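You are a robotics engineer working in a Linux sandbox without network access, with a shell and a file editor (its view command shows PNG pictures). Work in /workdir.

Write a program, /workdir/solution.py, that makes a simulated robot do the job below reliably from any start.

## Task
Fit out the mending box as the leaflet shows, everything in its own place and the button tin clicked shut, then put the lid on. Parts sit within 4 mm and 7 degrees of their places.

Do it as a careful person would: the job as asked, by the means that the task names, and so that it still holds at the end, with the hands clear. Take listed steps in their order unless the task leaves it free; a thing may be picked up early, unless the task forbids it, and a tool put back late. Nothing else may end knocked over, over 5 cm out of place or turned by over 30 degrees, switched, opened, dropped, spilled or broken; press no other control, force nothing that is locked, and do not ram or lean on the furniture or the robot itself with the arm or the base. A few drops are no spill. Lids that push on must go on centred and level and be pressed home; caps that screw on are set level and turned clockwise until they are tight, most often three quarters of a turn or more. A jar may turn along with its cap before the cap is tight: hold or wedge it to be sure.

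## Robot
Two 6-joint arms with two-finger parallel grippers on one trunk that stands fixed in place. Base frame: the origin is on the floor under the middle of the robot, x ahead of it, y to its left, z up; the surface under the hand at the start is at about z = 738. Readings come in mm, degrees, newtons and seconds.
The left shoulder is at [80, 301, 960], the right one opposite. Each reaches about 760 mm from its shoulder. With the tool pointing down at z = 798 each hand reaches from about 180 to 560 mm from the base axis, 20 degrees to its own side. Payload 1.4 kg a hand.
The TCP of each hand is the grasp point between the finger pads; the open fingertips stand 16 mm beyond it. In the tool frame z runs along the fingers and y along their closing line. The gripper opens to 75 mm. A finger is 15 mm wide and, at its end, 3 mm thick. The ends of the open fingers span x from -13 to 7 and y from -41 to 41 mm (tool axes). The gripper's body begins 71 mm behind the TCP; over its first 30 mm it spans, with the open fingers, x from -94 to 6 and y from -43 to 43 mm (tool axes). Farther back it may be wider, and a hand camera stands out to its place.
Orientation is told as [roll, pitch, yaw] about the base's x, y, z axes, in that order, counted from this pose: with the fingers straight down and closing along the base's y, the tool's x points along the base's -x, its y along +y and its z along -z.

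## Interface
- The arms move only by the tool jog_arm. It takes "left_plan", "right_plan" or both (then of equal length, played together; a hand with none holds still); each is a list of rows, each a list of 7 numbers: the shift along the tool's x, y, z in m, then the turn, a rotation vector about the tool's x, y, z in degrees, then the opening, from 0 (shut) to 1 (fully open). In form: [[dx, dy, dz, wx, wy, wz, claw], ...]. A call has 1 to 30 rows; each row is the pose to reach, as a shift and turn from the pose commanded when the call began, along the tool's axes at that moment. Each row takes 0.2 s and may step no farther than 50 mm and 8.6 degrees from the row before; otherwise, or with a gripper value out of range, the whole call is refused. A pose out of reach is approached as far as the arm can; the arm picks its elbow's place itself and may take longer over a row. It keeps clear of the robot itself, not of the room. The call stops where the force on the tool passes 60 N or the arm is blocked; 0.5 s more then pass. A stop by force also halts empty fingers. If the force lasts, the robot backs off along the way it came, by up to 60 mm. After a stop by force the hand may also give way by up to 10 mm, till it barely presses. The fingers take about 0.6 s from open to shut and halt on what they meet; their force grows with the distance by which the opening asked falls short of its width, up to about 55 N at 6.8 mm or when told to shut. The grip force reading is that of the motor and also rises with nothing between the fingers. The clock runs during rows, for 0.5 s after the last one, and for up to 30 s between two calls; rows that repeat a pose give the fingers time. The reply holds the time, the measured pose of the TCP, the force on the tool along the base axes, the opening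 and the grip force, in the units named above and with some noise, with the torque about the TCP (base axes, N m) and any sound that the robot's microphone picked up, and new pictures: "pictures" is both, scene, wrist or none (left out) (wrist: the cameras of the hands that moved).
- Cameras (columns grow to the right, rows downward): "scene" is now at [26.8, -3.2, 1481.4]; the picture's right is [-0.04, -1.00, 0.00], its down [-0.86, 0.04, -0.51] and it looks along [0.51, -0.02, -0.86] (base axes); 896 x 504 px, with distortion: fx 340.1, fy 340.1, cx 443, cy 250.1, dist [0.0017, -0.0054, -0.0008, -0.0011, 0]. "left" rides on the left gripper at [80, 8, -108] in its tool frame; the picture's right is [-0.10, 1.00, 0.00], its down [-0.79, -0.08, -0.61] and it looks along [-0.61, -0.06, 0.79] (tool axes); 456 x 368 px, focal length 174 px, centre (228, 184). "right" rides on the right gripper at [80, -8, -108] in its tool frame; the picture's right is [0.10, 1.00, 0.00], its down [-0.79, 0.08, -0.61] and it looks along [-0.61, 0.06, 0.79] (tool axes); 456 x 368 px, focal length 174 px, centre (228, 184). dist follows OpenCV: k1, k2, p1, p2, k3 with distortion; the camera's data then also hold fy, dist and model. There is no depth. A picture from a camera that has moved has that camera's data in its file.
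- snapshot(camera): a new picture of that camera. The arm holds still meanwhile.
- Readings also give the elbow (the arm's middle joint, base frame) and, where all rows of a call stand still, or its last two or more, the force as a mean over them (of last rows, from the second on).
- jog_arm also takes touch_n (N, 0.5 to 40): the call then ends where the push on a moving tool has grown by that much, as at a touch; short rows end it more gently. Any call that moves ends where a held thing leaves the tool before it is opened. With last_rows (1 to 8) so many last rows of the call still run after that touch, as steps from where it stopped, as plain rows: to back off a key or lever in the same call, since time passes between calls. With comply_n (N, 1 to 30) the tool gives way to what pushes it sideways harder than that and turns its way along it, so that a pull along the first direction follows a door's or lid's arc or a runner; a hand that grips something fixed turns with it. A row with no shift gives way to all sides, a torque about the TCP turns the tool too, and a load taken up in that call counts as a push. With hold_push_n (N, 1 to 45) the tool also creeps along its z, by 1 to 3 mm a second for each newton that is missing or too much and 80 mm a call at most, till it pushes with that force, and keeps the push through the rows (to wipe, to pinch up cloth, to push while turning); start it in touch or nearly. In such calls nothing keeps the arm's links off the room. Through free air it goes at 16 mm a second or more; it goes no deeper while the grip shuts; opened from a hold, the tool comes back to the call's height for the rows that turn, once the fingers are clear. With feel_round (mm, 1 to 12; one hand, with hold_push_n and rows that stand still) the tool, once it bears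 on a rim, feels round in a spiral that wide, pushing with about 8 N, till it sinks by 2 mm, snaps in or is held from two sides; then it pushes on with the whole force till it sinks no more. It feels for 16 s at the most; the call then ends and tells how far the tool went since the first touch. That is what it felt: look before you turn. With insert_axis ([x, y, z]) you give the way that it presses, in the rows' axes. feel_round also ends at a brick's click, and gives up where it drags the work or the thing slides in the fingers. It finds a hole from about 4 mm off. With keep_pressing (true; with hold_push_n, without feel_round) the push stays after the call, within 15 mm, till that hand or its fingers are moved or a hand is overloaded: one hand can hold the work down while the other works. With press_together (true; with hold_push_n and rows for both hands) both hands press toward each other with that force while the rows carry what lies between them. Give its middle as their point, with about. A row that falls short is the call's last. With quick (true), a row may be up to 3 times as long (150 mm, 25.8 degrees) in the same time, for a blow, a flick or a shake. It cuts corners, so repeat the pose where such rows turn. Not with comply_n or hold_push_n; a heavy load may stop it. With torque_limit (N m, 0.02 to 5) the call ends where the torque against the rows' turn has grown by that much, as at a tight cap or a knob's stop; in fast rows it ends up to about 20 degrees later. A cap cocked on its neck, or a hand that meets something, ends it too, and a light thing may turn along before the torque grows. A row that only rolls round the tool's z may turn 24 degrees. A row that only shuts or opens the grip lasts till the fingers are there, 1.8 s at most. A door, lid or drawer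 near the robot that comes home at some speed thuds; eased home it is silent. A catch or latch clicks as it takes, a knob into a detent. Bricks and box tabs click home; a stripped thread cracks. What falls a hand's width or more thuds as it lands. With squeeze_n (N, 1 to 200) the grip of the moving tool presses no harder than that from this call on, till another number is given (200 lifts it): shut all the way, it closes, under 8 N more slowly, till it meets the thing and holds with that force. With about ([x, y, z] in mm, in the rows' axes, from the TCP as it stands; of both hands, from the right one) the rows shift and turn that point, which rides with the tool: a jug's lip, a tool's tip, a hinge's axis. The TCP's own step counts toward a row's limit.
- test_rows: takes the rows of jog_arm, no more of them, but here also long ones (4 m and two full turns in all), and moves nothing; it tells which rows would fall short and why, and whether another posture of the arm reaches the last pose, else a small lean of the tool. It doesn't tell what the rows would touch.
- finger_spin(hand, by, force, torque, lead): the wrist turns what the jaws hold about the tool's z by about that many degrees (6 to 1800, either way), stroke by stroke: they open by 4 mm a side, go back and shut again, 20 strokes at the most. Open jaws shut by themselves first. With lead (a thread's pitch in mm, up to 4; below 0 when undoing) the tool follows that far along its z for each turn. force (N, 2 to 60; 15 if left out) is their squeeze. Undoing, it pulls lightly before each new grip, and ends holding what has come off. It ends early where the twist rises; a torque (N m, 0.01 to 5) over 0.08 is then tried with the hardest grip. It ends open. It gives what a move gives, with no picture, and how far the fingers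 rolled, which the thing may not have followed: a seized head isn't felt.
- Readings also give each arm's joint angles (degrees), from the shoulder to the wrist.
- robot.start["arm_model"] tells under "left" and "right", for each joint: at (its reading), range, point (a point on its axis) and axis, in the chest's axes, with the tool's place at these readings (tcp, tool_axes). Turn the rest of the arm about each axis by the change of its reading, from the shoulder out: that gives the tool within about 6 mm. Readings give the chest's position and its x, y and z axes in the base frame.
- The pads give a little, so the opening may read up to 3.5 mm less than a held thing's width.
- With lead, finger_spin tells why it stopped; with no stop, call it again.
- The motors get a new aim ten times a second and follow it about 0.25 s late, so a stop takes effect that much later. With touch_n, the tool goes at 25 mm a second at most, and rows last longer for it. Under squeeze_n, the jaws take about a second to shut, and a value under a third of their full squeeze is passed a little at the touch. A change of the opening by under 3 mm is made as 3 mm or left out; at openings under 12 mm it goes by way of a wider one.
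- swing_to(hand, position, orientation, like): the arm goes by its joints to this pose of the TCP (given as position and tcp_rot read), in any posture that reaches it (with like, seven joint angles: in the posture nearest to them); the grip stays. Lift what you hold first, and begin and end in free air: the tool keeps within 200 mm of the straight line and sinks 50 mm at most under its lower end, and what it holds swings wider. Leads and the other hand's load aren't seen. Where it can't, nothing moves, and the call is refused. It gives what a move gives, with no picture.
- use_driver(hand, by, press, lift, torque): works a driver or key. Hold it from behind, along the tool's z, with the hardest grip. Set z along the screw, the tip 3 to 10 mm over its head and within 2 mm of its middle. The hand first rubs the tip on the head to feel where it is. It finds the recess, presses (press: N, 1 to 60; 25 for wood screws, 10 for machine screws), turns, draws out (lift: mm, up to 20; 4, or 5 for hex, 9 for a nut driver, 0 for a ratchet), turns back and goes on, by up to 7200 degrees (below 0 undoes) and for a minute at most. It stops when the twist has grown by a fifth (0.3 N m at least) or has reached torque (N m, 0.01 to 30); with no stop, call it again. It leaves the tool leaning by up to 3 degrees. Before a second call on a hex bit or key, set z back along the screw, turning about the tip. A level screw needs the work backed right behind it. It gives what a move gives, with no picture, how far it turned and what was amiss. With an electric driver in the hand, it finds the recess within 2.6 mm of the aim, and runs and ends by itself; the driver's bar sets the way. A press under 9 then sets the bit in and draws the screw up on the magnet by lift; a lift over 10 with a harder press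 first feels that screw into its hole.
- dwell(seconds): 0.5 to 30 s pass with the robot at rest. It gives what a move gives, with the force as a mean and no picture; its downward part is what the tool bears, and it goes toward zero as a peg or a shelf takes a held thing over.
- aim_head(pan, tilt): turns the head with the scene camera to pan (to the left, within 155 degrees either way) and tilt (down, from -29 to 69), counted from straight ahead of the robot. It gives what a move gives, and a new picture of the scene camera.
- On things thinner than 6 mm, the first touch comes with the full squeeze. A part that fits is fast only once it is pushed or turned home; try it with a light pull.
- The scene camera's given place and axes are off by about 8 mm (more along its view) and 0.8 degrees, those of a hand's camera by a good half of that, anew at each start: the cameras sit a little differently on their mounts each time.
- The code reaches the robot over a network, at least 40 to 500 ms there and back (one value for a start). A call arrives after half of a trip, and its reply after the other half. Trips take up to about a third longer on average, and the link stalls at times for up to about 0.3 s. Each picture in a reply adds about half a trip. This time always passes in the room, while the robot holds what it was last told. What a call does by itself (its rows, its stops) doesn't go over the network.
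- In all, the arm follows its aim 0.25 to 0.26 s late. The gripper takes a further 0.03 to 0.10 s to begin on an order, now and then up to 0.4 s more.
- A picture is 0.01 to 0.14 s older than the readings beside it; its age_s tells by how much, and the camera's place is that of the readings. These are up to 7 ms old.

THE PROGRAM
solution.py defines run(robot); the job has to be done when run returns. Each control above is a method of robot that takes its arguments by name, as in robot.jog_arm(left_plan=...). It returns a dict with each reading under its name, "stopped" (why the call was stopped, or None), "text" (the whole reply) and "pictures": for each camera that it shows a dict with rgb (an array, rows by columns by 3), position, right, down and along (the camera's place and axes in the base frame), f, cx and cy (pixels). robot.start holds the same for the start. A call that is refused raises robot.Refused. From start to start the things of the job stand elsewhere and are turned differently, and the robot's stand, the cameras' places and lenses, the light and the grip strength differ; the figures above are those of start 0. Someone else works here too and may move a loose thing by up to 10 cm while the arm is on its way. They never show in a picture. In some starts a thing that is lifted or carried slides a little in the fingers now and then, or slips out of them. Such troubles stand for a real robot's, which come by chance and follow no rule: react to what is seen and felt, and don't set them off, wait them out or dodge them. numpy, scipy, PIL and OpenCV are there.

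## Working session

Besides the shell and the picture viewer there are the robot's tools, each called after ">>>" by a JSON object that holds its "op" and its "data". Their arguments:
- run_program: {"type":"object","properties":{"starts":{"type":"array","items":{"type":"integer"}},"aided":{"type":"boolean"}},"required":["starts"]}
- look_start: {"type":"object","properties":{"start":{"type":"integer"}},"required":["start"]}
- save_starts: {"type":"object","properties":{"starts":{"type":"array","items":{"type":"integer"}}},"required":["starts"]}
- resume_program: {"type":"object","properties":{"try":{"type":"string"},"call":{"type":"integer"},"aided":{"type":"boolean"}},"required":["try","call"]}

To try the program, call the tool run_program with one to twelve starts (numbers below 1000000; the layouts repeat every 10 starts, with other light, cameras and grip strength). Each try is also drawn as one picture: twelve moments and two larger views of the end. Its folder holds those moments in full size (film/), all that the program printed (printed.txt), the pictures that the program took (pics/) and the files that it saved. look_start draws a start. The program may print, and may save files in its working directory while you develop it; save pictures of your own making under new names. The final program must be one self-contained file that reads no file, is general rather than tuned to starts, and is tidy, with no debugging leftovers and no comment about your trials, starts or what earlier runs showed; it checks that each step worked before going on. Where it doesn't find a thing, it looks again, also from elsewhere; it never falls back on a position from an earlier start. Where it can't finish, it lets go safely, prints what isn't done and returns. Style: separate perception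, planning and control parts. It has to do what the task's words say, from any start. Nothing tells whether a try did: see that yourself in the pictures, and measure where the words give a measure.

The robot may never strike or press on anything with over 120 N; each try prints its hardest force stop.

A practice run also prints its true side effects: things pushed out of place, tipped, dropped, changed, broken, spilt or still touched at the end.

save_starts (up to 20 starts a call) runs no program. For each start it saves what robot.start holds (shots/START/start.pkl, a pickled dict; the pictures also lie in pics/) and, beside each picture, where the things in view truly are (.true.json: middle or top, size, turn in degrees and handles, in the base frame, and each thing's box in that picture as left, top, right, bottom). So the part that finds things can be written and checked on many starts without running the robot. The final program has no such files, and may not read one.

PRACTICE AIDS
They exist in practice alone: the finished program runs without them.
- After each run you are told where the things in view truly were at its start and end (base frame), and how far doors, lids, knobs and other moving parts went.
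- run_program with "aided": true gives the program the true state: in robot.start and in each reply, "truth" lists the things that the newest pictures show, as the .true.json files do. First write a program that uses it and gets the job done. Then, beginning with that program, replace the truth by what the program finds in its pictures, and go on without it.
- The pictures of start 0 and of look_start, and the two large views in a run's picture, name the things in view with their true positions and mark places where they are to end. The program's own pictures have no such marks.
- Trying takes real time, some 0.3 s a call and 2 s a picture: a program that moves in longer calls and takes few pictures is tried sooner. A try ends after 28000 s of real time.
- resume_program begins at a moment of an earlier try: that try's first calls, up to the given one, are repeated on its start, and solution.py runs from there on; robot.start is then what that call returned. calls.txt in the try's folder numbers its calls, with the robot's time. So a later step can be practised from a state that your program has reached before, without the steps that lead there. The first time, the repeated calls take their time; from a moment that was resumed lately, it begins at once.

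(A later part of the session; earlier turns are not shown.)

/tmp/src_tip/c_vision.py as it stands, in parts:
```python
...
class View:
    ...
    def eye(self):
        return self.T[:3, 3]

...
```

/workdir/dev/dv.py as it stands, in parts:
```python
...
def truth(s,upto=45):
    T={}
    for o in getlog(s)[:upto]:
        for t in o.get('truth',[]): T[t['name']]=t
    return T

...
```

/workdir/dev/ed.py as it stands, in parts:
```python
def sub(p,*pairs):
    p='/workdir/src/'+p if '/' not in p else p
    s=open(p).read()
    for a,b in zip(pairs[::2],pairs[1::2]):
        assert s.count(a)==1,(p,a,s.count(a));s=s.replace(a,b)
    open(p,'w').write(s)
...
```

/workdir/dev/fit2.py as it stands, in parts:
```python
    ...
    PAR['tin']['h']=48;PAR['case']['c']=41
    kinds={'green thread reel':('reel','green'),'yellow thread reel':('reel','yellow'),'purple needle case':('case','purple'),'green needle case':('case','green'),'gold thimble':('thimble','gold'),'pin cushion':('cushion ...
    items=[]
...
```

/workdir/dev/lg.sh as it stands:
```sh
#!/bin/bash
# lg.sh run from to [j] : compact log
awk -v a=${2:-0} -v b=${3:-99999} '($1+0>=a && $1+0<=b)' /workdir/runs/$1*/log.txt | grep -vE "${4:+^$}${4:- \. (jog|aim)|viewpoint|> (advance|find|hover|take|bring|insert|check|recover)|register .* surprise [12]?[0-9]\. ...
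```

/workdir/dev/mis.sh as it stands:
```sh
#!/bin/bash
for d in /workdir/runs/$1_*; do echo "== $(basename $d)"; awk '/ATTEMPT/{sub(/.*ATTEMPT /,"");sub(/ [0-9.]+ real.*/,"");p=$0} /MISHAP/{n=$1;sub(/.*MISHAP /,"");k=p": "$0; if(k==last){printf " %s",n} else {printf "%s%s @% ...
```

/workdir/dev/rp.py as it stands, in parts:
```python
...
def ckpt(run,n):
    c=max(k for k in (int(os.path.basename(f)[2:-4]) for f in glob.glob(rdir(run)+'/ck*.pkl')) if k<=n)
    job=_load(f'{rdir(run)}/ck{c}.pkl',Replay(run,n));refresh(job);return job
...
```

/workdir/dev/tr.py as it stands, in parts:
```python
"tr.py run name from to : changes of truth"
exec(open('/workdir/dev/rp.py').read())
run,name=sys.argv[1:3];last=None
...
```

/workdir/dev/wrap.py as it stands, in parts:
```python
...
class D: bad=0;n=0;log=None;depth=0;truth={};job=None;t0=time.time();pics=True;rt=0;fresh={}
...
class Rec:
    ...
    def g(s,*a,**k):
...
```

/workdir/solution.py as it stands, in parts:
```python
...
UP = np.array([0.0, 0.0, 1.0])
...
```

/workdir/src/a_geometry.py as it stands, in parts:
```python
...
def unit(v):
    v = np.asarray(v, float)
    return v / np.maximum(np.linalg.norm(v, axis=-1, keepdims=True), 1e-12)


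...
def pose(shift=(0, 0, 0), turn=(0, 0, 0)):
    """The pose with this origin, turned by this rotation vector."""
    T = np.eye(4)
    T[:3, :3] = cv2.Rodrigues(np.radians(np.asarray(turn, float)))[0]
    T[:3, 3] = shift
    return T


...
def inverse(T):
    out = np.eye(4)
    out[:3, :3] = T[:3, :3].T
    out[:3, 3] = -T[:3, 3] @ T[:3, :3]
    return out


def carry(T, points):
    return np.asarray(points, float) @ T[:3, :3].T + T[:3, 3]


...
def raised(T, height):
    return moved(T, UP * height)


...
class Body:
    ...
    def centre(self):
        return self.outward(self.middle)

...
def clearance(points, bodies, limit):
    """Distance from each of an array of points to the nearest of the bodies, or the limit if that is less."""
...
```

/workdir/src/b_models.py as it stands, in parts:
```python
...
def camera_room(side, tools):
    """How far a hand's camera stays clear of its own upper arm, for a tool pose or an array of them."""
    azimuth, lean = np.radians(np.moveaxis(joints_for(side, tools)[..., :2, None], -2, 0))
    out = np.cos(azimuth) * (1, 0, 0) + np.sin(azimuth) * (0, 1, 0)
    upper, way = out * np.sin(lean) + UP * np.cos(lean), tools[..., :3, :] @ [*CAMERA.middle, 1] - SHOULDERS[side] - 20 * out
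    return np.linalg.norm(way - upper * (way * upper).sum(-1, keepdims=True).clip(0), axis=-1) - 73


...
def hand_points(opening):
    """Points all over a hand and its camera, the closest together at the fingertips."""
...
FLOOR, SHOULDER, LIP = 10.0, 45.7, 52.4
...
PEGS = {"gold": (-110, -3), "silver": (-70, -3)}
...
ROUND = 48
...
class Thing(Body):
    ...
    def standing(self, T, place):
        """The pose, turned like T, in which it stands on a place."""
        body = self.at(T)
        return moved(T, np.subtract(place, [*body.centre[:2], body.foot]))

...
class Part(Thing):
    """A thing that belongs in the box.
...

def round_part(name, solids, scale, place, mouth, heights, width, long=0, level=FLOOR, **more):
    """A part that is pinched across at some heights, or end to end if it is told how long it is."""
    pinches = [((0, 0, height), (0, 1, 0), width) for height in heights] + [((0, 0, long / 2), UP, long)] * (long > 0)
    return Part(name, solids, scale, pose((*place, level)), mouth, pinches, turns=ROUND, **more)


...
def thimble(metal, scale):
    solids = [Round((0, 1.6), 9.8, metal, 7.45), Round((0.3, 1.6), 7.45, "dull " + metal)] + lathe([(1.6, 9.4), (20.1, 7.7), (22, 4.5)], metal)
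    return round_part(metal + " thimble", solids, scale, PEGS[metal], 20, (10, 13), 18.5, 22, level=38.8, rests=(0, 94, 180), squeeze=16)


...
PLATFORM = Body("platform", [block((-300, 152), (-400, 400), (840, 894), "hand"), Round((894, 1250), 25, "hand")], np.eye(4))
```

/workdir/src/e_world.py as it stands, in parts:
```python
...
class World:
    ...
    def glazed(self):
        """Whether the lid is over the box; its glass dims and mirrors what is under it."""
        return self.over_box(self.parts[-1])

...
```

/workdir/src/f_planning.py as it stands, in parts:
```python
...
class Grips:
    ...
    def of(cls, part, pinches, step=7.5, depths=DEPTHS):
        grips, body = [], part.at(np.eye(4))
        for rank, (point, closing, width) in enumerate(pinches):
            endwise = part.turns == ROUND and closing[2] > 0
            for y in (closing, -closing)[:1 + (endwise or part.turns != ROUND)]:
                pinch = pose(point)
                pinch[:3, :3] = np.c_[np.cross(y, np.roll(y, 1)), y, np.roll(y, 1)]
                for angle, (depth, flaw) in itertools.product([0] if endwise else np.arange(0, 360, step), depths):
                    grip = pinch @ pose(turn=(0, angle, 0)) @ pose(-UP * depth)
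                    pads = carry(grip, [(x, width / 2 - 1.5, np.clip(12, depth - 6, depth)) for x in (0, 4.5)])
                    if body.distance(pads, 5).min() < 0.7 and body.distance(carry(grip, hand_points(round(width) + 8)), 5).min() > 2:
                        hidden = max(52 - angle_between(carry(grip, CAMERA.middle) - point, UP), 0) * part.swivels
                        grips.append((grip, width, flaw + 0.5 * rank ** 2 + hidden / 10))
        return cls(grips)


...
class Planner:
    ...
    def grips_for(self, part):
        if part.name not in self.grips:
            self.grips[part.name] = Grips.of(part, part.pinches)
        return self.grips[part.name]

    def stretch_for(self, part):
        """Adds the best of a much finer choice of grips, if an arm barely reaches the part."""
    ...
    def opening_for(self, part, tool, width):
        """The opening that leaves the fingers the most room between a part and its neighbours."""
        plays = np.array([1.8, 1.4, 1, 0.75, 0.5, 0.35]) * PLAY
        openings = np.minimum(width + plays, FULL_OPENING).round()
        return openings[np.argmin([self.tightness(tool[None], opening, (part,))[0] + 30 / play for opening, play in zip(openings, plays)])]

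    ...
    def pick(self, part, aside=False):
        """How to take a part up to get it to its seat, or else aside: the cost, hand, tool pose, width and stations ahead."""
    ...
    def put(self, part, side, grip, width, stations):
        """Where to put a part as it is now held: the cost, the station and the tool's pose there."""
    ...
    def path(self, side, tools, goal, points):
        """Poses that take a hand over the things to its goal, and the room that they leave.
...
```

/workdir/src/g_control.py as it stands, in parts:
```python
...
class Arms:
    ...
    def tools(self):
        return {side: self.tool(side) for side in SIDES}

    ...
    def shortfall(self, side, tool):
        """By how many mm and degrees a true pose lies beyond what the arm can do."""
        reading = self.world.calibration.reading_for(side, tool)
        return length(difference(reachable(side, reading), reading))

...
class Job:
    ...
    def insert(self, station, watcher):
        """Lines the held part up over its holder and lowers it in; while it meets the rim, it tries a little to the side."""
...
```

```bash
cd /workdir && python - <<'E'
import sys;sys.path.insert(0,'dev')
from ed import *
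sub('src/b_models.py','''def round_part(name, solids, scale, place, mouth, heights, width, long=0, level=FLOOR, **more):
    """A part that is pinched across at some heights, or end to end if it is told how long it is."""
    pinches = [((0, 0, height), (0, 1, 0), width) for height in heights] + [((0, 0, long / 2), UP, long)] * (long > 0)
    return Part(name, solids, scale, pose((*place, level)), mouth, pinches, turns=ROUND, **more)''',
'''def round_part(name, solids, scale, place, mouth, heights, width, long=0, level=FLOOR, slantwise=(), **more):
    """A part that is pinched across at some heights, end to end if it is told how long it is, or slantwise as told."""
    pinches = [((0, 0, height), (0, 1, 0), width) for height in heights] + [((0, 0, long / 2), UP, long)] * (long > 0)
    return Part(name, solids, scale, pose((*place, level)), mouth, [*pinches, *slantwise], turns=ROUND, **more)''',
'''    return round_part(metal + " thimble", solids, scale, PEGS[metal], 20, (10, 13), 18.5, 22, level=38.8, rests=(0, 94, 180), squeeze=16)''',
'''    return round_part(metal + " thimble", solids, scale, PEGS[metal], 20, (10, 13), 18.5, 22, level=38.8,
                      slantwise=[((0, -1, 10), unit((0, 1, 1)), 26.6)], rests=(0, 94, 180), squeeze=16)''')
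sub('src/f_planning.py','''            endwise = part.turns == ROUND and closing[2] > 0
            for y in (closing, -closing)[:1 + (endwise or part.turns != ROUND)]:
                pinch = pose(point)
                pinch[:3, :3] = np.c_[np.cross(y, np.roll(y, 1)), y, np.roll(y, 1)]
''','''            endwise, slantwise = part.turns == ROUND and closing[2] == 1, closing.max() < 1
            for y in (closing, -closing)[:1 + (closing[2] > 0 or part.turns != ROUND)]:
                pinch, x = pose(point), unit(np.cross(y, np.roll(y, 1)))
                pinch[:3, :3] = np.c_[x, y, np.cross(x, y)]
''','''                    pads = carry(grip, [(x, width / 2 - 1.5, np.clip(12, depth - 6, depth)) for x in (0, 4.5)])''',
'''                    pads = carry(grip, [(front, width / 2 - 1.5, np.clip(12, depth - 6, depth)) for front in (0, 4.5)])''',
'''flaw + 0.5 * rank ** 2 + hidden / 10))''','''flaw + 0.5 * rank ** 2 + 10 * slantwise + hidden / 10))''')
E
python dev/build.py bad=7 maxt=7000; cat dev/wrap.py | grep -n "def refresh" -A22; cat > /tmp/t.py <<'E'
exec(open('/workdir/dev/rp.py').read())
job=ckpt('030_start14',474);w=job.world;pl=job.planner
p=[q for q in w.parts if q.name=='gold thimble'][0]
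p.pinches=thimble('gold',p.scale).pinches;pl.grips={}
t=time.time();g=pl.grips_for(p);print(len(g.grips),(g.widths>25).sum(),time.time()-t)
r=pl.pick(p);T=r[2];print(T[:3,2].round(2),T[:3,0].round(2),camera_room('left',T),[job.arms.shortfall('left',raised(T,h)) for h in (0,20,45,90)],pl.opening_for(p,T,r[3]))
for h in (0,20,45,65,90):
    hp=carry(raised(T,h),hand_points(40));print(h,clearance(hp,[PLATFORM],50).min(),clearance(hp,w.trays,15).min())
pl.put(p,r[1],inverse(p.T)@r[2],r[3],r[4])
print(pl.path('left',job.arms.tools(),raised(T,45),hand_points(40))[1])
job=ckpt('030_start15',404);w=job.world
p=[q for q in w.parts if q.name=='black reel'][0];p.T=p.standing(np.eye(4),(803.5,196.3,w.table))
job.planner.stretch_for(p);r=job.planner.pick(p);job.planner.put(p,r[1],inverse(p.T)@r[2],r[3],r[4])
job=ckpt('030_start12',787);w=job.world
job.planner.pick(w.parts[-1],w.glazed())
E
python /tmp/t.py 2>&1 | cut -c1-600
```

```text
2838 lines
90:def refresh(job):
91-    "take new models into a checkpoint"
92-    for p,q in zip(job.world.parts,sum(leaflet_steps(job.world.box.scale),[])):
93-        p.__dict__.update({k:v for k,v in q.__dict__.items() if k not in('T','certainty','seated','failures','last_seen','letdowns','origins') or not hasattr(p,k)})
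94-    job.planner.grips={}
95-    c=job.world.calibration
96-    for s in SIDES:
97-        if (s,'stretch') not in c.slots:
98-            n=len(c.state);c.slots[s,'stretch']=np.arange(n,n+3);c.state=np.r_[c.state,0,0,0];C=np.eye(n+3)*36;C[:n,:n]=c.covariance;c.covariance=C
687 319 0.19348478317260742
 474     0s  pick gold thimble cost 42.3 left [192. 348. 775.] tilt 32 width 27.820216389161992 stations 71 [5.5s]
[-0.4 -0.3 -0.8] [-0.7 -0.6  0.5] 41.02015033997037 [0.0, 0.0, 0.0, 0.0] 36.0
0 19.76172007631007 0.8005236180835558
20 25.487926108333568 14.006842502820707
45 19.571027579944257 15.0
65 15.483431946136761 15.0
90 15.483431946136761 15.0
 474     0s  put cost 22.6 [174. 686. 769.] tilt 32 onward 21.0 tilt 94 [0.1s]
20.460555222740446
 404     0s  pick black reel cost 13.9 left [793. 198. 798.] tilt 64 width 26.881579497669122 stations 36 [4.9s]
 404     0s  put cost 7.4 [ 508. -232.  809.] tilt 64 onward 0.0 tilt 0 [0.0s]
 787     0s  pick box lid cost 2.8 right [ 494. -345.  805.] tilt 45 width 12.49875192914344 stations 1 [0.4s]
```

>>> {"op": "run_program", "data": {"starts": [14,16,17,21,20,25,28,29,32,33], "aided": true}}

```text
start 14: the program ran to its end; ended at 1896 s after 829 calls; force stops 0; side effects: none; picture: runs/031_start14/film.png
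truly, at the start (base frame, mm): mending box middle [389.0, 184.0, 779.0], turned -80.0 degrees; long divider middle [406.0, -73.0, 776.0], turned 11.0 degrees; short divider middle [348.0, -22.0, 776.0], turned 13.0 degrees; short divider middle [419.0, -39.0, 776.0], turned 11.0 degrees; mending box lid middle [426.0, -197.0, 795.0], turned 11.0 degrees; white thread reel middle [364.0, 389.0, 782.0], turned -80.0 degrees; yellow thread reel middle [254.0, 384.0, 782.0], turned 66.0 degrees; red thread reel middle [387.0, 684.0, 776.0], turned 64.0 degrees; green thread reel middle [339.0, 527.0, 782.0], turned -80.0 degrees; blue thread reel middle [500.0, 467.0, 776.0], turned -9.0 degrees; black thread reel middle [485.0, 691.0, 776.0], turned 16.0 degrees; gold thimble middle [187.0, 346.0, 764.0], turned -77.0 degrees; silver thimble middle [150.0, 527.0, 767.0], turned 135.0 degrees; green needle case middle [278.0, 466.0, 788.0], turned -125.0 degrees; purple needle case middle [248.0, 582.0, 788.0], turned -80.0 degrees; pin cushion middle [326.0, 596.0, 783.0], turned -80.0 degrees
truly, at the end (base frame, mm): mending box middle [389.0, 184.0, 779.0], turned -80.0 degrees; long divider middle [410.0, 188.0, 781.0], turned -80.0 degrees; short divider middle [398.0, 138.0, 781.0], turned 10.0 degrees; short divider middle [381.0, 231.0, 781.0], turned 10.0 degrees; mending box lid middle [389.0, 185.0, 831.0], turned 100.0 degrees; white thread reel middle [423.0, 309.0, 786.0], turned 114.0 degrees; yellow thread reel middle [431.0, 266.0, 786.0], turned 107.0 degrees; red thread reel middle [440.0, 216.0, 786.0], turned 53.0 degrees; green thread reel middle [448.0, 173.0, 786.0], turned 126.0 degrees; blue thread reel middle [458.0, 123.0, 786.0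], turned -163.0 degrees; black thread reel middle [465.0, 80.0, 786.0], turned -167.0 degrees; gold thimble middle [366.0, 297.0, 801.0], turned -167.0 degrees; silver thimble middle [374.0, 256.0, 801.0], turned 86.0 degrees; green needle case middle [383.0, 204.0, 792.0], turned -55.0 degrees; purple needle case middle [391.0, 163.0, 792.0], turned 156.0 degrees; pin cushion middle [319.0, 267.0, 788.0], turned -24.0 degrees

start 16: the program ran to its end; ended at 1454 s after 603 calls; force stops 0; side effects: none; picture: runs/031_start16/film.png
truly, at the start (base frame, mm): mending box middle [448.0, 4.0, 775.0], turned 172.0 degrees; long divider middle [404.0, -254.0, 774.0], turned -12.0 degrees; short divider middle [369.0, -188.0, 774.0], turned -12.0 degrees; short divider middle [457.0, -237.0, 774.0], turned -12.0 degrees; mending box lid middle [379.0, -371.0, 785.0], turned -12.0 degrees; white thread reel middle [500.0, 180.0, 778.0], turned -102.0 degrees; yellow thread reel middle [455.0, 207.0, 778.0], turned 4.0 degrees; red thread reel middle [797.0, 226.0, 772.0], turned 163.0 degrees; green thread reel middle [527.0, 305.0, 778.0], turned -102.0 degrees; blue thread reel middle [578.0, 211.0, 778.0], turned -136.0 degrees; black thread reel middle [726.0, 417.0, 772.0], turned -145.0 degrees; gold thimble middle [403.0, 361.0, 764.0], turned 176.0 degrees; silver thimble middle [395.0, 414.0, 776.0], turned -64.0 degrees; green needle case middle [443.0, 257.0, 783.0], turned -102.0 degrees; purple needle case middle [469.0, 382.0, 783.0], turned -102.0 degrees; pin cushion middle [540.0, 367.0, 779.0], turned -102.0 degrees
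truly, at the end (base frame, mm): mending box middle [449.0, 4.0, 775.0], turned 172.0 degrees; long divider middle [446.0, -15.0, 777.0], turned -8.0 degrees; short divider middle [406.0, 10.0, 777.0], turned -98.0 degrees; short divider middle [491.0, -2.0, 777.0], turned -98.0 degrees; mending box lid middle [379.0, -372.0, 785.0], turned -12.0 degrees; white thread reel middle [547.0, -61.0, 782.0], turned -166.0 degrees; yellow thread reel middle [507.0, -56.0, 782.0], turned -49.0 degrees; red thread reel middle [797.0, 226.0, 772.0], turned 163.0 degrees; green thread reel middle [422.0, -43.0, 782.0], turned -177.0 degrees; blue thread reel middle [376.0, -37.0, 782.0], turned -144.0 degrees; black thread reel middle [337.0, -32.0, 782.0], turned 170.0 degrees; gold thimble middle [403.0, 361.0, 764.0], turned 176.0 degrees; silver thimble middle [395.0, 414.0, 776.0], turned -64.0 degrees; green needle case middle [443.0, 257.0, 783.0], turned -102.0 degrees; purple needle case middle [469.0, 382.0, 783.0], turned -102.0 degrees; pin cushion middle [540.0, 367.0, 779.0], turned -102.0 degrees
stopped

start 17: the program ran to its end; ended at 2029 s after 1016 calls; force stops 0; side effects: none; picture: runs/031_start17/film.png
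truly, at the start (base frame, mm): mending box middle [518.0, 61.0, 772.0], turned -104.0 degrees; long divider middle [405.0, -203.0, 770.0], turned -14.0 degrees; short divider middle [372.0, -136.0, 770.0], turned -14.0 degrees; short divider middle [459.0, -187.0, 770.0], turned -14.0 degrees; mending box lid middle [376.0, -320.0, 781.0], turned -14.0 degrees; white thread reel middle [550.0, 248.0, 775.0], turned -103.0 degrees; yellow thread reel middle [419.0, 261.0, 775.0], turned -87.0 degrees; red thread reel middle [799.0, 323.0, 769.0], turned -134.0 degrees; green thread reel middle [577.0, 371.0, 775.0], turned -102.0 degrees; blue thread reel middle [692.0, 248.0, 769.0], turned 177.0 degrees; black thread reel middle [615.0, 390.0, 762.0], turned -113.0 degrees; gold thimble middle [351.0, 191.0, 752.0], turned 163.0 degrees; silver thimble middle [492.0, 447.0, 758.0], turned -113.0 degrees; green needle case middle [461.0, 324.0, 780.0], turned 27.0 degrees; purple needle case middle [534.0, 330.0, 780.0], turned 1.0 degrees; pin cushion middle [592.0, 433.0, 776.0], turned -103.0 degrees
truly, at the end (base frame, mm): mending box middle [520.0, 62.0, 772.0], turned -104.0 degrees; long divider middle [538.0, 57.0, 774.0], turned 76.0 degrees; short divider middle [509.0, 21.0, 774.0], turned -14.0 degrees; short divider middle [530.0, 103.0, 774.0], turned -14.0 degrees; mending box lid middle [520.0, 62.0, 819.0], turned 76.0 degrees; white thread reel middle [594.0, 151.0, 778.0], turned -136.0 degrees; yellow thread reel middle [584.0, 113.0, 778.0], turned -102.0 degrees; red thread reel middle [573.0, 69.0, 778.0], turned 138.0 degrees; green thread reel middle [563.0, 30.0, 778.0], turned -123.0 degrees; blue thread reel middle [552.0, -13.0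, 778.0], turned 126.0 degrees; black thread reel middle [543.0, -52.0, 778.0], turned -156.0 degrees; gold thimble middle [543.0, 163.0, 792.0], turned 126.0 degrees; silver thimble middle [533.0, 127.0, 792.0], turned -15.0 degrees; green needle case middle [522.0, 81.0, 784.0], turned 35.0 degrees; purple needle case middle [512.0, 44.0, 784.0], turned -36.0 degrees; pin cushion middle [493.0, 157.0, 780.0], turned -153.0 degrees

start 21: the program ran to its end; ended at 1370 s after 554 calls; force stops 0; side effects: none; picture: runs/031_start21/film.png
truly, at the start (base frame, mm): mending box middle [530.0, 41.0, 764.0], turned -98.0 degrees; long divider middle [496.0, -216.0, 761.0], turned -7.0 degrees; short divider middle [459.0, -159.0, 761.0], turned -7.0 degrees; short divider middle [541.0, -195.0, 761.0], turned -7.0 degrees; mending box lid middle [483.0, -317.0, 773.0], turned -7.0 degrees; white thread reel middle [586.0, 244.0, 767.0], turned -43.0 degrees; yellow thread reel middle [511.0, 259.0, 767.0], turned -13.0 degrees; red thread reel middle [652.0, 427.0, 767.0], turned -59.0 degrees; green thread reel middle [569.0, 389.0, 767.0], turned -97.0 degrees; blue thread reel middle [628.0, 247.0, 767.0], turned -97.0 degrees; black thread reel middle [807.0, 378.0, 761.0], turned 119.0 degrees; gold thimble middle [372.0, 260.0, 752.0], turned -169.0 degrees; silver thimble middle [453.0, 439.0, 749.0], turned -140.0 degrees; green needle case middle [508.0, 320.0, 772.0], turned -81.0 degrees; purple needle case middle [501.0, 464.0, 772.0], turned -97.0 degrees; pin cushion middle [577.0, 455.0, 768.0], turned -97.0 degrees
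truly, at the end (base frame, mm): mending box middle [530.0, 41.0, 764.0], turned -98.0 degrees; long divider middle [550.0, 38.0, 766.0], turned 82.0 degrees; short divider middle [524.0, -3.0, 766.0], turned -8.0 degrees; short divider middle [537.0, 85.0, 766.0], turned -8.0 degrees; mending box lid middle [483.0, -317.0, 773.0], turned -7.0 degrees; white thread reel middle [598.0, 143.0, 771.0], turned -104.0 degrees; yellow thread reel middle [593.0, 101.0, 771.0], turned -111.0 degrees; red thread reel middle [586.0, 54.0, 771.0], turned -96.0 degrees; green thread reel middle [580.0, 12.0, 771.0], turned -142.0 degrees; blue thread reel middle [573.0, -35.0, 771.0], turned -157.0 degrees; black thread reel middle [807.0, 378.0, 761.0], turned 119.0 degrees; gold thimble middle [372.0, 260.0, 752.0], turned -169.0 degrees; silver thimble middle [453.0, 439.0, 749.0], turned -140.0 degrees; green needle case middle [508.0, 320.0, 772.0], turned -81.0 degrees; purple needle case middle [501.0, 464.0, 772.0], turned -97.0 degrees; pin cushion middle [577.0, 455.0, 768.0], turned -97.0 degrees
stopped

start 20: the program ran to its end; ended at 1854 s after 927 calls; force stops 0; side effects: none; picture: runs/031_start20/film.png
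truly, at the start (base frame, mm): mending box middle [511.0, 52.0, 765.0], turned -90.0 degrees; long divider middle [469.0, -212.0, 764.0], turned -4.0 degrees; short divider middle [430.0, -156.0, 764.0], turned -4.0 degrees; short divider middle [514.0, -189.0, 764.0], turned -4.0 degrees; mending box lid middle [461.0, -322.0, 775.0], turned -4.0 degrees; white thread reel middle [447.0, 273.0, 768.0], turned -106.0 degrees; yellow thread reel middle [412.0, 274.0, 768.0], turned 170.0 degrees; red thread reel middle [572.0, 525.0, 762.0], turned -126.0 degrees; green thread reel middle [527.0, 378.0, 768.0], turned -91.0 degrees; blue thread reel middle [608.0, 298.0, 768.0], turned -126.0 degrees; black thread reel middle [734.0, 431.0, 762.0], turned 2.0 degrees; gold thimble middle [357.0, 294.0, 752.0], turned -99.0 degrees; silver thimble middle [406.0, 498.0, 746.0], turned 11.0 degrees; green needle case middle [501.0, 278.0, 751.0], turned 84.0 degrees; purple needle case middle [430.0, 491.0, 755.0], turned -173.0 degrees; pin cushion middle [527.0, 442.0, 769.0], turned -91.0 degrees
truly, at the end (base frame, mm): mending box middle [511.0, 52.0, 765.0], turned -90.0 degrees; long divider middle [530.0, 52.0, 767.0], turned 90.0 degrees; short divider middle [511.0, 8.0, 767.0], turned 0.0 degrees; short divider middle [511.0, 95.0, 767.0], turned 0.0 degrees; mending box lid middle [511.0, 52.0, 813.0], turned 90.0 degrees; white thread reel middle [562.0, 158.0, 772.0], turned 120.0 degrees; yellow thread reel middle [562.0, 117.0, 772.0], turned 111.0 degrees; red thread reel middle [562.0, 72.0, 772.0], turned 93.0 degrees; green thread reel middle [562.0, 32.0, 772.0], turned -89.0 degrees; blue thread reel middle [562.0, -14.0, 772.0], turned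 -163.0 degrees; black thread reel middle [562.0, -55.0, 772.0], turned -66.0 degrees; gold thimble middle [509.0, 157.0, 786.0], turned -10.0 degrees; silver thimble middle [509.0, 119.0, 786.0], turned -142.0 degrees; green needle case middle [509.0, 71.0, 777.0], turned 178.0 degrees; purple needle case middle [508.0, 32.0, 777.0], turned 94.0 degrees; pin cushion middle [461.0, 138.0, 773.0], turned -150.0 degrees

start 25: the program ran to its end; ended at 2720 s after 1180 calls; force stops 0; side effects: none; picture: runs/031_start25/film.png
truly, at the start (base frame, mm): mending box middle [478.0, -118.0, 773.0], turned -102.0 degrees; long divider middle [380.0, -354.0, 771.0], turned -14.0 degrees; short divider middle [351.0, -292.0, 771.0], turned -14.0 degrees; short divider middle [427.0, -338.0, 771.0], turned -14.0 degrees; mending box lid middle [355.0, -458.0, 783.0], turned -14.0 degrees; white thread reel middle [532.0, 83.0, 776.0], turned -102.0 degrees; yellow thread reel middle [456.0, 127.0, 776.0], turned 60.0 degrees; red thread reel middle [604.0, 205.0, 776.0], turned 143.0 degrees; green thread reel middle [560.0, 218.0, 776.0], turned -102.0 degrees; blue thread reel middle [632.0, 49.0, 776.0], turned 6.0 degrees; black thread reel middle [801.0, 194.0, 770.0], turned 161.0 degrees; gold thimble middle [386.0, 264.0, 758.0], turned 94.0 degrees; silver thimble middle [392.0, 90.0, 761.0], turned -119.0 degrees; green needle case middle [469.0, 167.0, 782.0], turned -102.0 degrees; purple needle case middle [494.0, 333.0, 782.0], turned -163.0 degrees; pin cushion middle [574.0, 286.0, 777.0], turned -102.0 degrees
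truly, at the end (base frame, mm): mending box middle [482.0, -124.0, 773.0], turned -102.0 degrees; long divider middle [502.0, -128.0, 775.0], turned 78.0 degrees; short divider middle [472.0, -170.0, 775.0], turned -12.0 degrees; short divider middle [491.0, -79.0, 775.0], turned -12.0 degrees; mending box lid middle [355.0, -458.0, 783.0], turned -14.0 degrees; white thread reel middle [559.0, -24.0, 780.0], turned -83.0 degrees; yellow thread reel middle [550.0, -66.0, 780.0], turned 72.0 degrees; red thread reel middle [540.0, -115.0, 780.0], turned 157.0 degrees; green thread reel middle [531.0, -156.0, 780.0], turned -136.0 degrees; blue thread reel middle [521.0, -205.0, 780.0], turned 123.0 degrees; black thread reel middle [512.0, -248.0, 780.0], turned 102.0 degrees; gold thimble middle [503.0, -13.0, 795.0], turned -144.0 degrees; silver thimble middle [322.0, -57.0, 755.0], turned 127.0 degrees; green needle case middle [484.0, -104.0, 786.0], turned 179.0 degrees; purple needle case middle [475.0, -144.0, 786.0], turned -153.0 degrees; button tin middle [546.0, 151.0, 773.0], turned -102.0 degrees
stopped

start 28: the program ran to its end; ended at 2008 s after 830 calls; force stops 0; side effects: none; picture: runs/031_start28/film.png
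truly, at the start (base frame, mm): mending box middle [425.0, 60.0, 774.0], turned -100.0 degrees; long divider middle [354.0, -180.0, 772.0], turned -14.0 degrees; short divider middle [325.0, -114.0, 772.0], turned -14.0 degrees; short divider middle [403.0, -163.0, 772.0], turned -14.0 degrees; mending box lid middle [324.0, -295.0, 783.0], turned -14.0 degrees; white thread reel middle [490.0, 243.0, 776.0], turned -102.0 degrees; yellow thread reel middle [377.0, 264.0, 776.0], turned 78.0 degrees; red thread reel middle [776.0, 454.0, 771.0], turned -166.0 degrees; green thread reel middle [517.0, 368.0, 776.0], turned -102.0 degrees; blue thread reel middle [652.0, 258.0, 771.0], turned 54.0 degrees; black thread reel middle [721.0, 349.0, 771.0], turned 147.0 degrees; gold thimble middle [435.0, 273.0, 762.0], turned -115.0 degrees; silver thimble middle [414.0, 522.0, 757.0], turned -176.0 degrees; green needle case middle [406.0, 321.0, 782.0], turned -176.0 degrees; purple needle case middle [459.0, 445.0, 782.0], turned -102.0 degrees; pin cushion middle [530.0, 430.0, 778.0], turned -102.0 degrees
truly, at the end (base frame, mm): mending box middle [425.0, 60.0, 774.0], turned -100.0 degrees; long divider middle [444.0, 57.0, 775.0], turned 80.0 degrees; short divider middle [418.0, 18.0, 775.0], turned -10.0 degrees; short divider middle [433.0, 102.0, 775.0], turned -10.0 degrees; mending box lid middle [324.0, -295.0, 783.0], turned -14.0 degrees; white thread reel middle [493.0, 155.0, 780.0], turned 98.0 degrees; yellow thread reel middle [486.0, 116.0, 780.0], turned -149.0 degrees; red thread reel middle [478.0, 71.0, 780.0], turned 72.0 degrees; green thread reel middle [471.0, 31.0, 780.0], turned -22.0 degrees; blue thread reel middle [463.0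, -13.0, 780.0], turned -45.0 degrees; black thread reel middle [457.0, -53.0, 780.0], turned 85.0 degrees; gold thimble middle [439.0, 163.0, 794.0], turned -79.0 degrees; green needle case middle [425.0, 79.0, 785.0], turned 174.0 degrees; purple needle case middle [419.0, 41.0, 785.0], turned 128.0 degrees; pin cushion middle [530.0, 430.0, 778.0], turned -102.0 degrees; button tin middle [523.0, 296.0, 774.0], turned -94.0 degrees
stopped

start 29: the program ran to its end; ended at 1600 s after 860 calls; force stops 0; side effects: none; picture: runs/031_start29/film.png
truly, at the start (base frame, mm): mending box middle [539.0, 122.0, 770.0], turned 11.0 degrees; long divider middle [570.0, -145.0, 768.0], turned 11.0 degrees; short divider middle [512.0, -100.0, 768.0], turned 11.0 degrees; short divider middle [612.0, -109.0, 768.0], turned 11.0 degrees; mending box lid middle [591.0, -252.0, 780.0], turned 11.0 degrees; white thread reel middle [452.0, 326.0, 773.0], turned -157.0 degrees; yellow thread reel middle [372.0, 382.0, 773.0], turned -37.0 degrees; red thread reel middle [720.0, 567.0, 767.0], turned 147.0 degrees; green thread reel middle [530.0, 451.0, 773.0], turned -93.0 degrees; blue thread reel middle [577.0, 318.0, 773.0], turned -59.0 degrees; black thread reel middle [538.0, 590.0, 767.0], turned 102.0 degrees; gold thimble middle [340.0, 332.0, 755.0], turned -105.0 degrees; silver thimble middle [399.0, 561.0, 757.0], turned 114.0 degrees; green needle case middle [429.0, 370.0, 779.0], turned 169.0 degrees; purple needle case middle [475.0, 522.0, 779.0], turned 121.0 degrees; pin cushion middle [534.0, 522.0, 775.0], turned -93.0 degrees
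truly, at the end (base frame, mm): mending box middle [540.0, 121.0, 770.0], turned 11.0 degrees; long divider middle [536.0, 142.0, 772.0], turned 11.0 degrees; short divider middle [493.0, 113.0, 772.0], turned 101.0 degrees; short divider middle [587.0, 130.0, 772.0], turned 101.0 degrees; mending box lid middle [540.0, 122.0, 823.0], turned 11.0 degrees; white thread reel middle [413.0, 155.0, 777.0], turned -101.0 degrees; yellow thread reel middle [458.0, 163.0, 777.0], turned -3.0 degrees; red thread reel middle [507.0, 173.0, 777.0], turned 82.0 degrees; green thread reel middle [551.0, 181.0, 777.0], turned -142.0 degrees; blue thread reel middle [602.0, 190.0, 777.0], turned -78.0 degrees; black thread reel middle [645.0, 198.0, 777.0], turned 67.0 degrees; silver thimble middle [468.0, 105.0, 792.0], turned -10.0 degrees; green needle case middle [521.0, 114.0, 783.0], turned 74.0 degrees; purple needle case middle [562.0, 122.0, 783.0], turned 34.0 degrees; pin cushion middle [457.0, 49.0, 779.0], turned 158.0 degrees; button tin middle [551.0, 67.0, 774.0], turned -173.0 degrees

start 32: the program ran to its end; ended at 2088 s after 998 calls; force stops 0; side effects: none; picture: runs/031_start32/film.png
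truly, at the start (base frame, mm): mending box middle [531.0, 27.0, 767.0], turned -94.0 degrees; long divider middle [498.0, -239.0, 765.0], turned 0.0 degrees; short divider middle [449.0, -188.0, 765.0], turned 0.0 degrees; short divider middle [546.0, -213.0, 765.0], turned 0.0 degrees; mending box lid middle [498.0, -347.0, 776.0], turned 0.0 degrees; white thread reel middle [580.0, 309.0, 757.0], turned 2.0 degrees; yellow thread reel middle [389.0, 242.0, 770.0], turned -129.0 degrees; red thread reel middle [764.0, 350.0, 764.0], turned -32.0 degrees; green thread reel middle [541.0, 368.0, 770.0], turned -14.0 degrees; blue thread reel middle [682.0, -19.0, 764.0], turned -172.0 degrees; black thread reel middle [735.0, 399.0, 764.0], turned 99.0 degrees; gold thimble middle [322.0, 285.0, 748.0], turned -81.0 degrees; silver thimble middle [398.0, 382.0, 753.0], turned -55.0 degrees; green needle case middle [585.0, 363.0, 775.0], turned -43.0 degrees; purple needle case middle [485.0, 436.0, 775.0], turned -91.0 degrees; pin cushion middle [555.0, 434.0, 771.0], turned -91.0 degrees
truly, at the end (base frame, mm): mending box middle [531.0, 27.0, 767.0], turned -94.0 degrees; long divider middle [550.0, 26.0, 769.0], turned 86.0 degrees; short divider middle [535.0, 69.0, 769.0], turned -4.0 degrees; short divider middle [529.0, -15.0, 769.0], turned -4.0 degrees; mending box lid middle [532.0, 27.0, 813.0], turned 86.0 degrees; white thread reel middle [588.0, 126.0, 773.0], turned -138.0 degrees; yellow thread reel middle [585.0, 88.0, 773.0], turned 121.0 degrees; red thread reel middle [582.0, 43.0, 773.0], turned -133.0 degrees; green thread reel middle [579.0, 4.0, 773.0], turned -87.0 degrees; blue thread reel middle [575.0, -41.0, 773.0], turned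 144.0 degrees; black thread reel middle [574.0, -80.0, 773.0], turned 66.0 degrees; gold thimble middle [536.0, 128.0, 786.0], turned -151.0 degrees; silver thimble middle [534.0, 91.0, 786.0], turned 29.0 degrees; green needle case middle [530.0, 46.0, 778.0], turned -54.0 degrees; purple needle case middle [528.0, 9.0, 778.0], turned -117.0 degrees; pin cushion middle [489.0, 113.0, 774.0], turned -13.0 degrees

start 33: the program ran to its end; ended at 2140 s after 885 calls; force stops 0; side effects: none; picture: runs/031_start33/film.png
truly, at the start (base frame, mm): mending box middle [407.0, 14.0, 772.0], turned -109.0 degrees; long divider middle [347.0, -236.0, 770.0], turned -16.0 degrees; short divider middle [319.0, -171.0, 770.0], turned -16.0 degrees; short divider middle [398.0, -222.0, 770.0], turned -16.0 degrees; mending box lid middle [315.0, -347.0, 781.0], turned -16.0 degrees; white thread reel middle [489.0, 215.0, 775.0], turned -105.0 degrees; yellow thread reel middle [439.0, 221.0, 775.0], turned -150.0 degrees; red thread reel middle [688.0, 293.0, 769.0], turned 36.0 degrees; green thread reel middle [524.0, 346.0, 775.0], turned -105.0 degrees; blue thread reel middle [591.0, 238.0, 775.0], turned 166.0 degrees; black thread reel middle [788.0, 337.0, 769.0], turned 4.0 degrees; gold thimble middle [383.0, 238.0, 758.0], turned 165.0 degrees; silver thimble middle [428.0, 469.0, 760.0], turned 7.0 degrees; green needle case middle [427.0, 325.0, 781.0], turned 15.0 degrees; purple needle case middle [490.0, 456.0, 781.0], turned -76.0 degrees; pin cushion middle [541.0, 411.0, 776.0], turned -105.0 degrees
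truly, at the end (base frame, mm): mending box middle [408.0, 14.0, 772.0], turned -109.0 degrees; long divider middle [427.0, 8.0, 774.0], turned 71.0 degrees; short divider middle [423.0, 57.0, 774.0], turned -19.0 degrees; short divider middle [392.0, -29.0, 774.0], turned -19.0 degrees; mending box lid middle [315.0, -347.0, 781.0], turned -16.0 degrees; white thread reel middle [495.0, 102.0, 779.0], turned -117.0 degrees; yellow thread reel middle [481.0, 62.0, 779.0], turned -71.0 degrees; red thread reel middle [466.0, 17.0, 779.0], turned -54.0 degrees; green thread reel middle [451.0, -23.0, 779.0], turned 104.0 degrees; blue thread reel middle [435.0, -70.0, 779.0], turned 74.0 degrees; black thread reel middle [421.0, -109.0, 779.0], turned 26.0 degrees; gold thimble middle [441.0, 120.0, 794.0], turned 87.0 degrees; silver thimble middle [428.0, 469.0, 760.0], turned 7.0 degrees; green needle case middle [411.0, 34.0, 785.0], turned 86.0 degrees; purple needle case middle [398.0, -4.0, 785.0], turned -120.0 degrees; pin cushion middle [541.0, 411.0, 776.0], turned -105.0 degrees
stopped
```

```bash
cd /workdir && cp -r src /tmp/src_bak9 && dev/mis.sh 031 | cut -c1-170
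```

```text
== 031_start14
[] real 2345 cpu 282
== 031_start16
short divider 1: take the fingers did not get round it @131
red reel: hover no hand can get it to its place @426 430 438 482 544 603
11 left real 1755 cpu 255
== 031_start17
short divider 1: take the fingers did not close on it as they should @117
silver thimble: hover it is no longer where it was @563
[] real 2620 cpu 325
== 031_start20
[] real 2398 cpu 287
== 031_start21
black reel: hover no hand can get it to its place @354 359 366 407 451 503 554
11 left real 1680 cpu 238
== 031_start25
gold thimble: insert it does not go into its holder @682
silver thimble: insert it does not go into its holder @851
silver thimble: take it is no longer where it was @954
silver thimble: hover it is no longer where it was @997
silver thimble: take the fingers did not get round it @1059
silver thimble: hover it is no longer where it was @1111
silver thimble: take it is no longer where it was @1180
7 left real 3770 cpu 361
== 031_start28
silver thimble: hover no hand can get it to its place @470 541
silver thimble: hover it is no longer where it was @608
silver thimble: hover no hand can get it to its place @648 699
silver thimble: take the fingers did not get round it @772
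silver thimble: hover no hand can get it to its place @830
7 left real 2309 cpu 360
== 031_start29
[] real 2120 cpu 252
== 031_start32
white reel: take the fingers did not get round it @360
gold thimble: take it is no longer where it was @664
[] real 2654 cpu 291
== 031_start33
green reel: take it is no longer where it was @218
silver thimble: hover it is no longer where it was @526
silver thimble: take the fingers did not get round it @642
silver thimble: hover it is no longer where it was @729
silver thimble: hover no hand can get it to its place @778 832 885
7 left real 2425 cpu 395
```

```bash
cd /workdir && X="path|register|search_for" W=170 dev/lg.sh 031_start16 420 440; X="path|register|search_for" W=170 dev/lg.sh 031_start21 348 366; cat > /tmp/t.py <<'E'
exec(open('/workdir/dev/rp.py').read())
for run,n,name in (('031_start16',426,'red reel'),('031_start21',354,'black reel')):
    job=ckpt(run,n);w=job.world;pl=job.planner;c=w.calibration
    p=[q for q in w.parts if q.name==name][0]
    print(run,p.centre.round(1),D.truth[name.replace(' ',' thread ')][0]['centre'],w.table,p.scale,'stretch',c['left','stretch'].round(1),'base',c['left','base'].round(1),'joints',c['left','joints'].round(1))
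E
python /tmp/t.py; grep -h "pick.*\(red\) reel" runs/030_start16/log.txt | head -4;  grep -h "pick.*\(black\) reel" runs/030_start21/log.txt | head -4; ls runs/031_start16 | head -30
```

```text
421 lower 3.7
421 sink True [0.4 -1 0.8]
424 seen_through 0.04 agr 0.64
424 check_seat white reel True off [-0.4 1.7 1.1 3.2 -0 0] [554.4 -58.9 782] tilt 3 cert 0.57 terr [7.4 2.1 0]
424 ATTEMPT red reel 0 real 1366 cpu 209
426 review red reel True [805.7 223.8 772.1] tilt 0 cert 0.60 terr [8.7 -2.2 0.1]
426 pick red reel cost inf None None width None stations 0
426 MISHAP hover no hand can get it to its place
426 ATTEMPT red reel 1.0 real 1372 cpu 211
428 review red reel True [807.1 230.9 771.3] tilt 0 cert 0.59 terr [10.1 4.9 -0.7]
430 review red reel True [806.1 227.8 770.8] tilt 0 cert 0.46 terr [9.1 1.8 -1.2]
430 pick red reel cost inf None None width None stations 0
430 MISHAP hover no hand can get it to its place
430 ATTEMPT red reel 2.0 real 1380 cpu 213
432 review red reel True [807.5 228.3 772.4] tilt 0 cert 0.54 terr [10.5 2.3 0.4]
436 review red reel True [808.1 232.3 771.4] tilt 0 cert 0.48 terr [11.1 6.3 -0.6]
438 review red reel True [807.3 231.1 771.1] tilt 0 cert 0.54 terr [10.3 5.1 -0.9]
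438 pick red reel cost inf None None width None stations 0
438 MISHAP hover no hand can get it to its place
438 ATTEMPT red reel 3.0 real 1398 cpu 217
440 review red reel True [806.5 227.4 771.6] tilt 0 cert 0.57 terr [9.5 1.4 -0.4]
349 lower 2.6
349 sink True [-0.2 -0.5 -1]
352 seen_through 0.05 agr 0.78
352 check_seat white reel True off [-0.8 1.9 -0.1 1.6 0.8 -0] [596.7 142.9 769.9] tilt 2 cert 0.38 terr [-1.3 -0.1 -1.1]
352 ATTEMPT black reel 0 real 1213 cpu 175
354 review black reel True [807.1 375.2 760.2] tilt 0 cert 0.43 terr [0.1 -2.8 -0.8]
354 pick black reel cost inf None None width None stations 0
354 MISHAP hover no hand can get it to its place
354 ATTEMPT black reel 1.0 real 1220 cpu 177
356 review black reel True [807.1 377 761] tilt 0 cert 0.42 terr [0.1 -1 -0]
359 review black reel True [806.6 379.6 760.9] tilt 0 cert 0.34 terr [-0.4 1.6 -0.1]
359 pick black reel cost inf None None width None stations 0
359 MISHAP hover no hand can get it to its place
359 ATTEMPT black reel 2.0 real 1234 cpu 180
361 review black reel True [806.3 380.6 760.1] tilt 0 cert 0.54 terr [-0.7 2.6 -0.9]
363 review black reel True [806.2 379.4 759.9] tilt 0 cert 0.56 terr [-0.8 1.4 -1.1]
366 review black reel True [807.6 377 762.1] tilt 0 cert 0.36 terr [0.6 -1 1.1]
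366 pick black reel cost inf None None width None stations 0
366 MISHAP hover no hand can get it to its place
366 ATTEMPT black reel 3.0 real 1250 cpu 183
031_start16 [805.7 223.8 772.1] [797.0, 226.0, 772.0] 746.1940797123533 0.9664839488337826 stretch [-27.1 -29.6  -2.6] base [ 6.   0.4 -0.   0.1 -0.8 -0. ] joints [0.6 0.4 0.1 1.9 1.6 1.4]
031_start21 [807.1 375.2 760.2] [807.0, 378.0, 761.0] 734.2268025413659 0.9952600139287242 stretch [-0.5  1.8  0.8] base [-2.   0.4 -0.8  0.3 -0.3  0. ] joints [ 0.8  0.2  0.2 -1.7  2.9  2.5]
 233   586s     pick red reel cost 8.9 left [793. 226. 799.] tilt 62 width 25.07676810863293 stations 1 [1.0s]
 235   594s     pick red reel cost 8.1 left [787. 230. 807.] tilt 60 width 25.07676810863293 stations 1 [1.2s]
 424   930s     pick black reel cost 30.4 left [788. 372. 792.] tilt 67 width 25.90428436909317 stations 1 [0.6s]
calls.txt
ck131.pkl
ck177.pkl
ck251.pkl
ck288.pkl
ck320.pkl
ck354.pkl
ck388.pkl
ck424.pkl
ck426.pkl
ck430.pkl
ck438.pkl
ck44.pkl
ck482.pkl
ck544.pkl
ck603.pkl
ck84.pkl
film
film.png
log.txt
ov
pics
printed.txt
rec.pkl
solution.py
```

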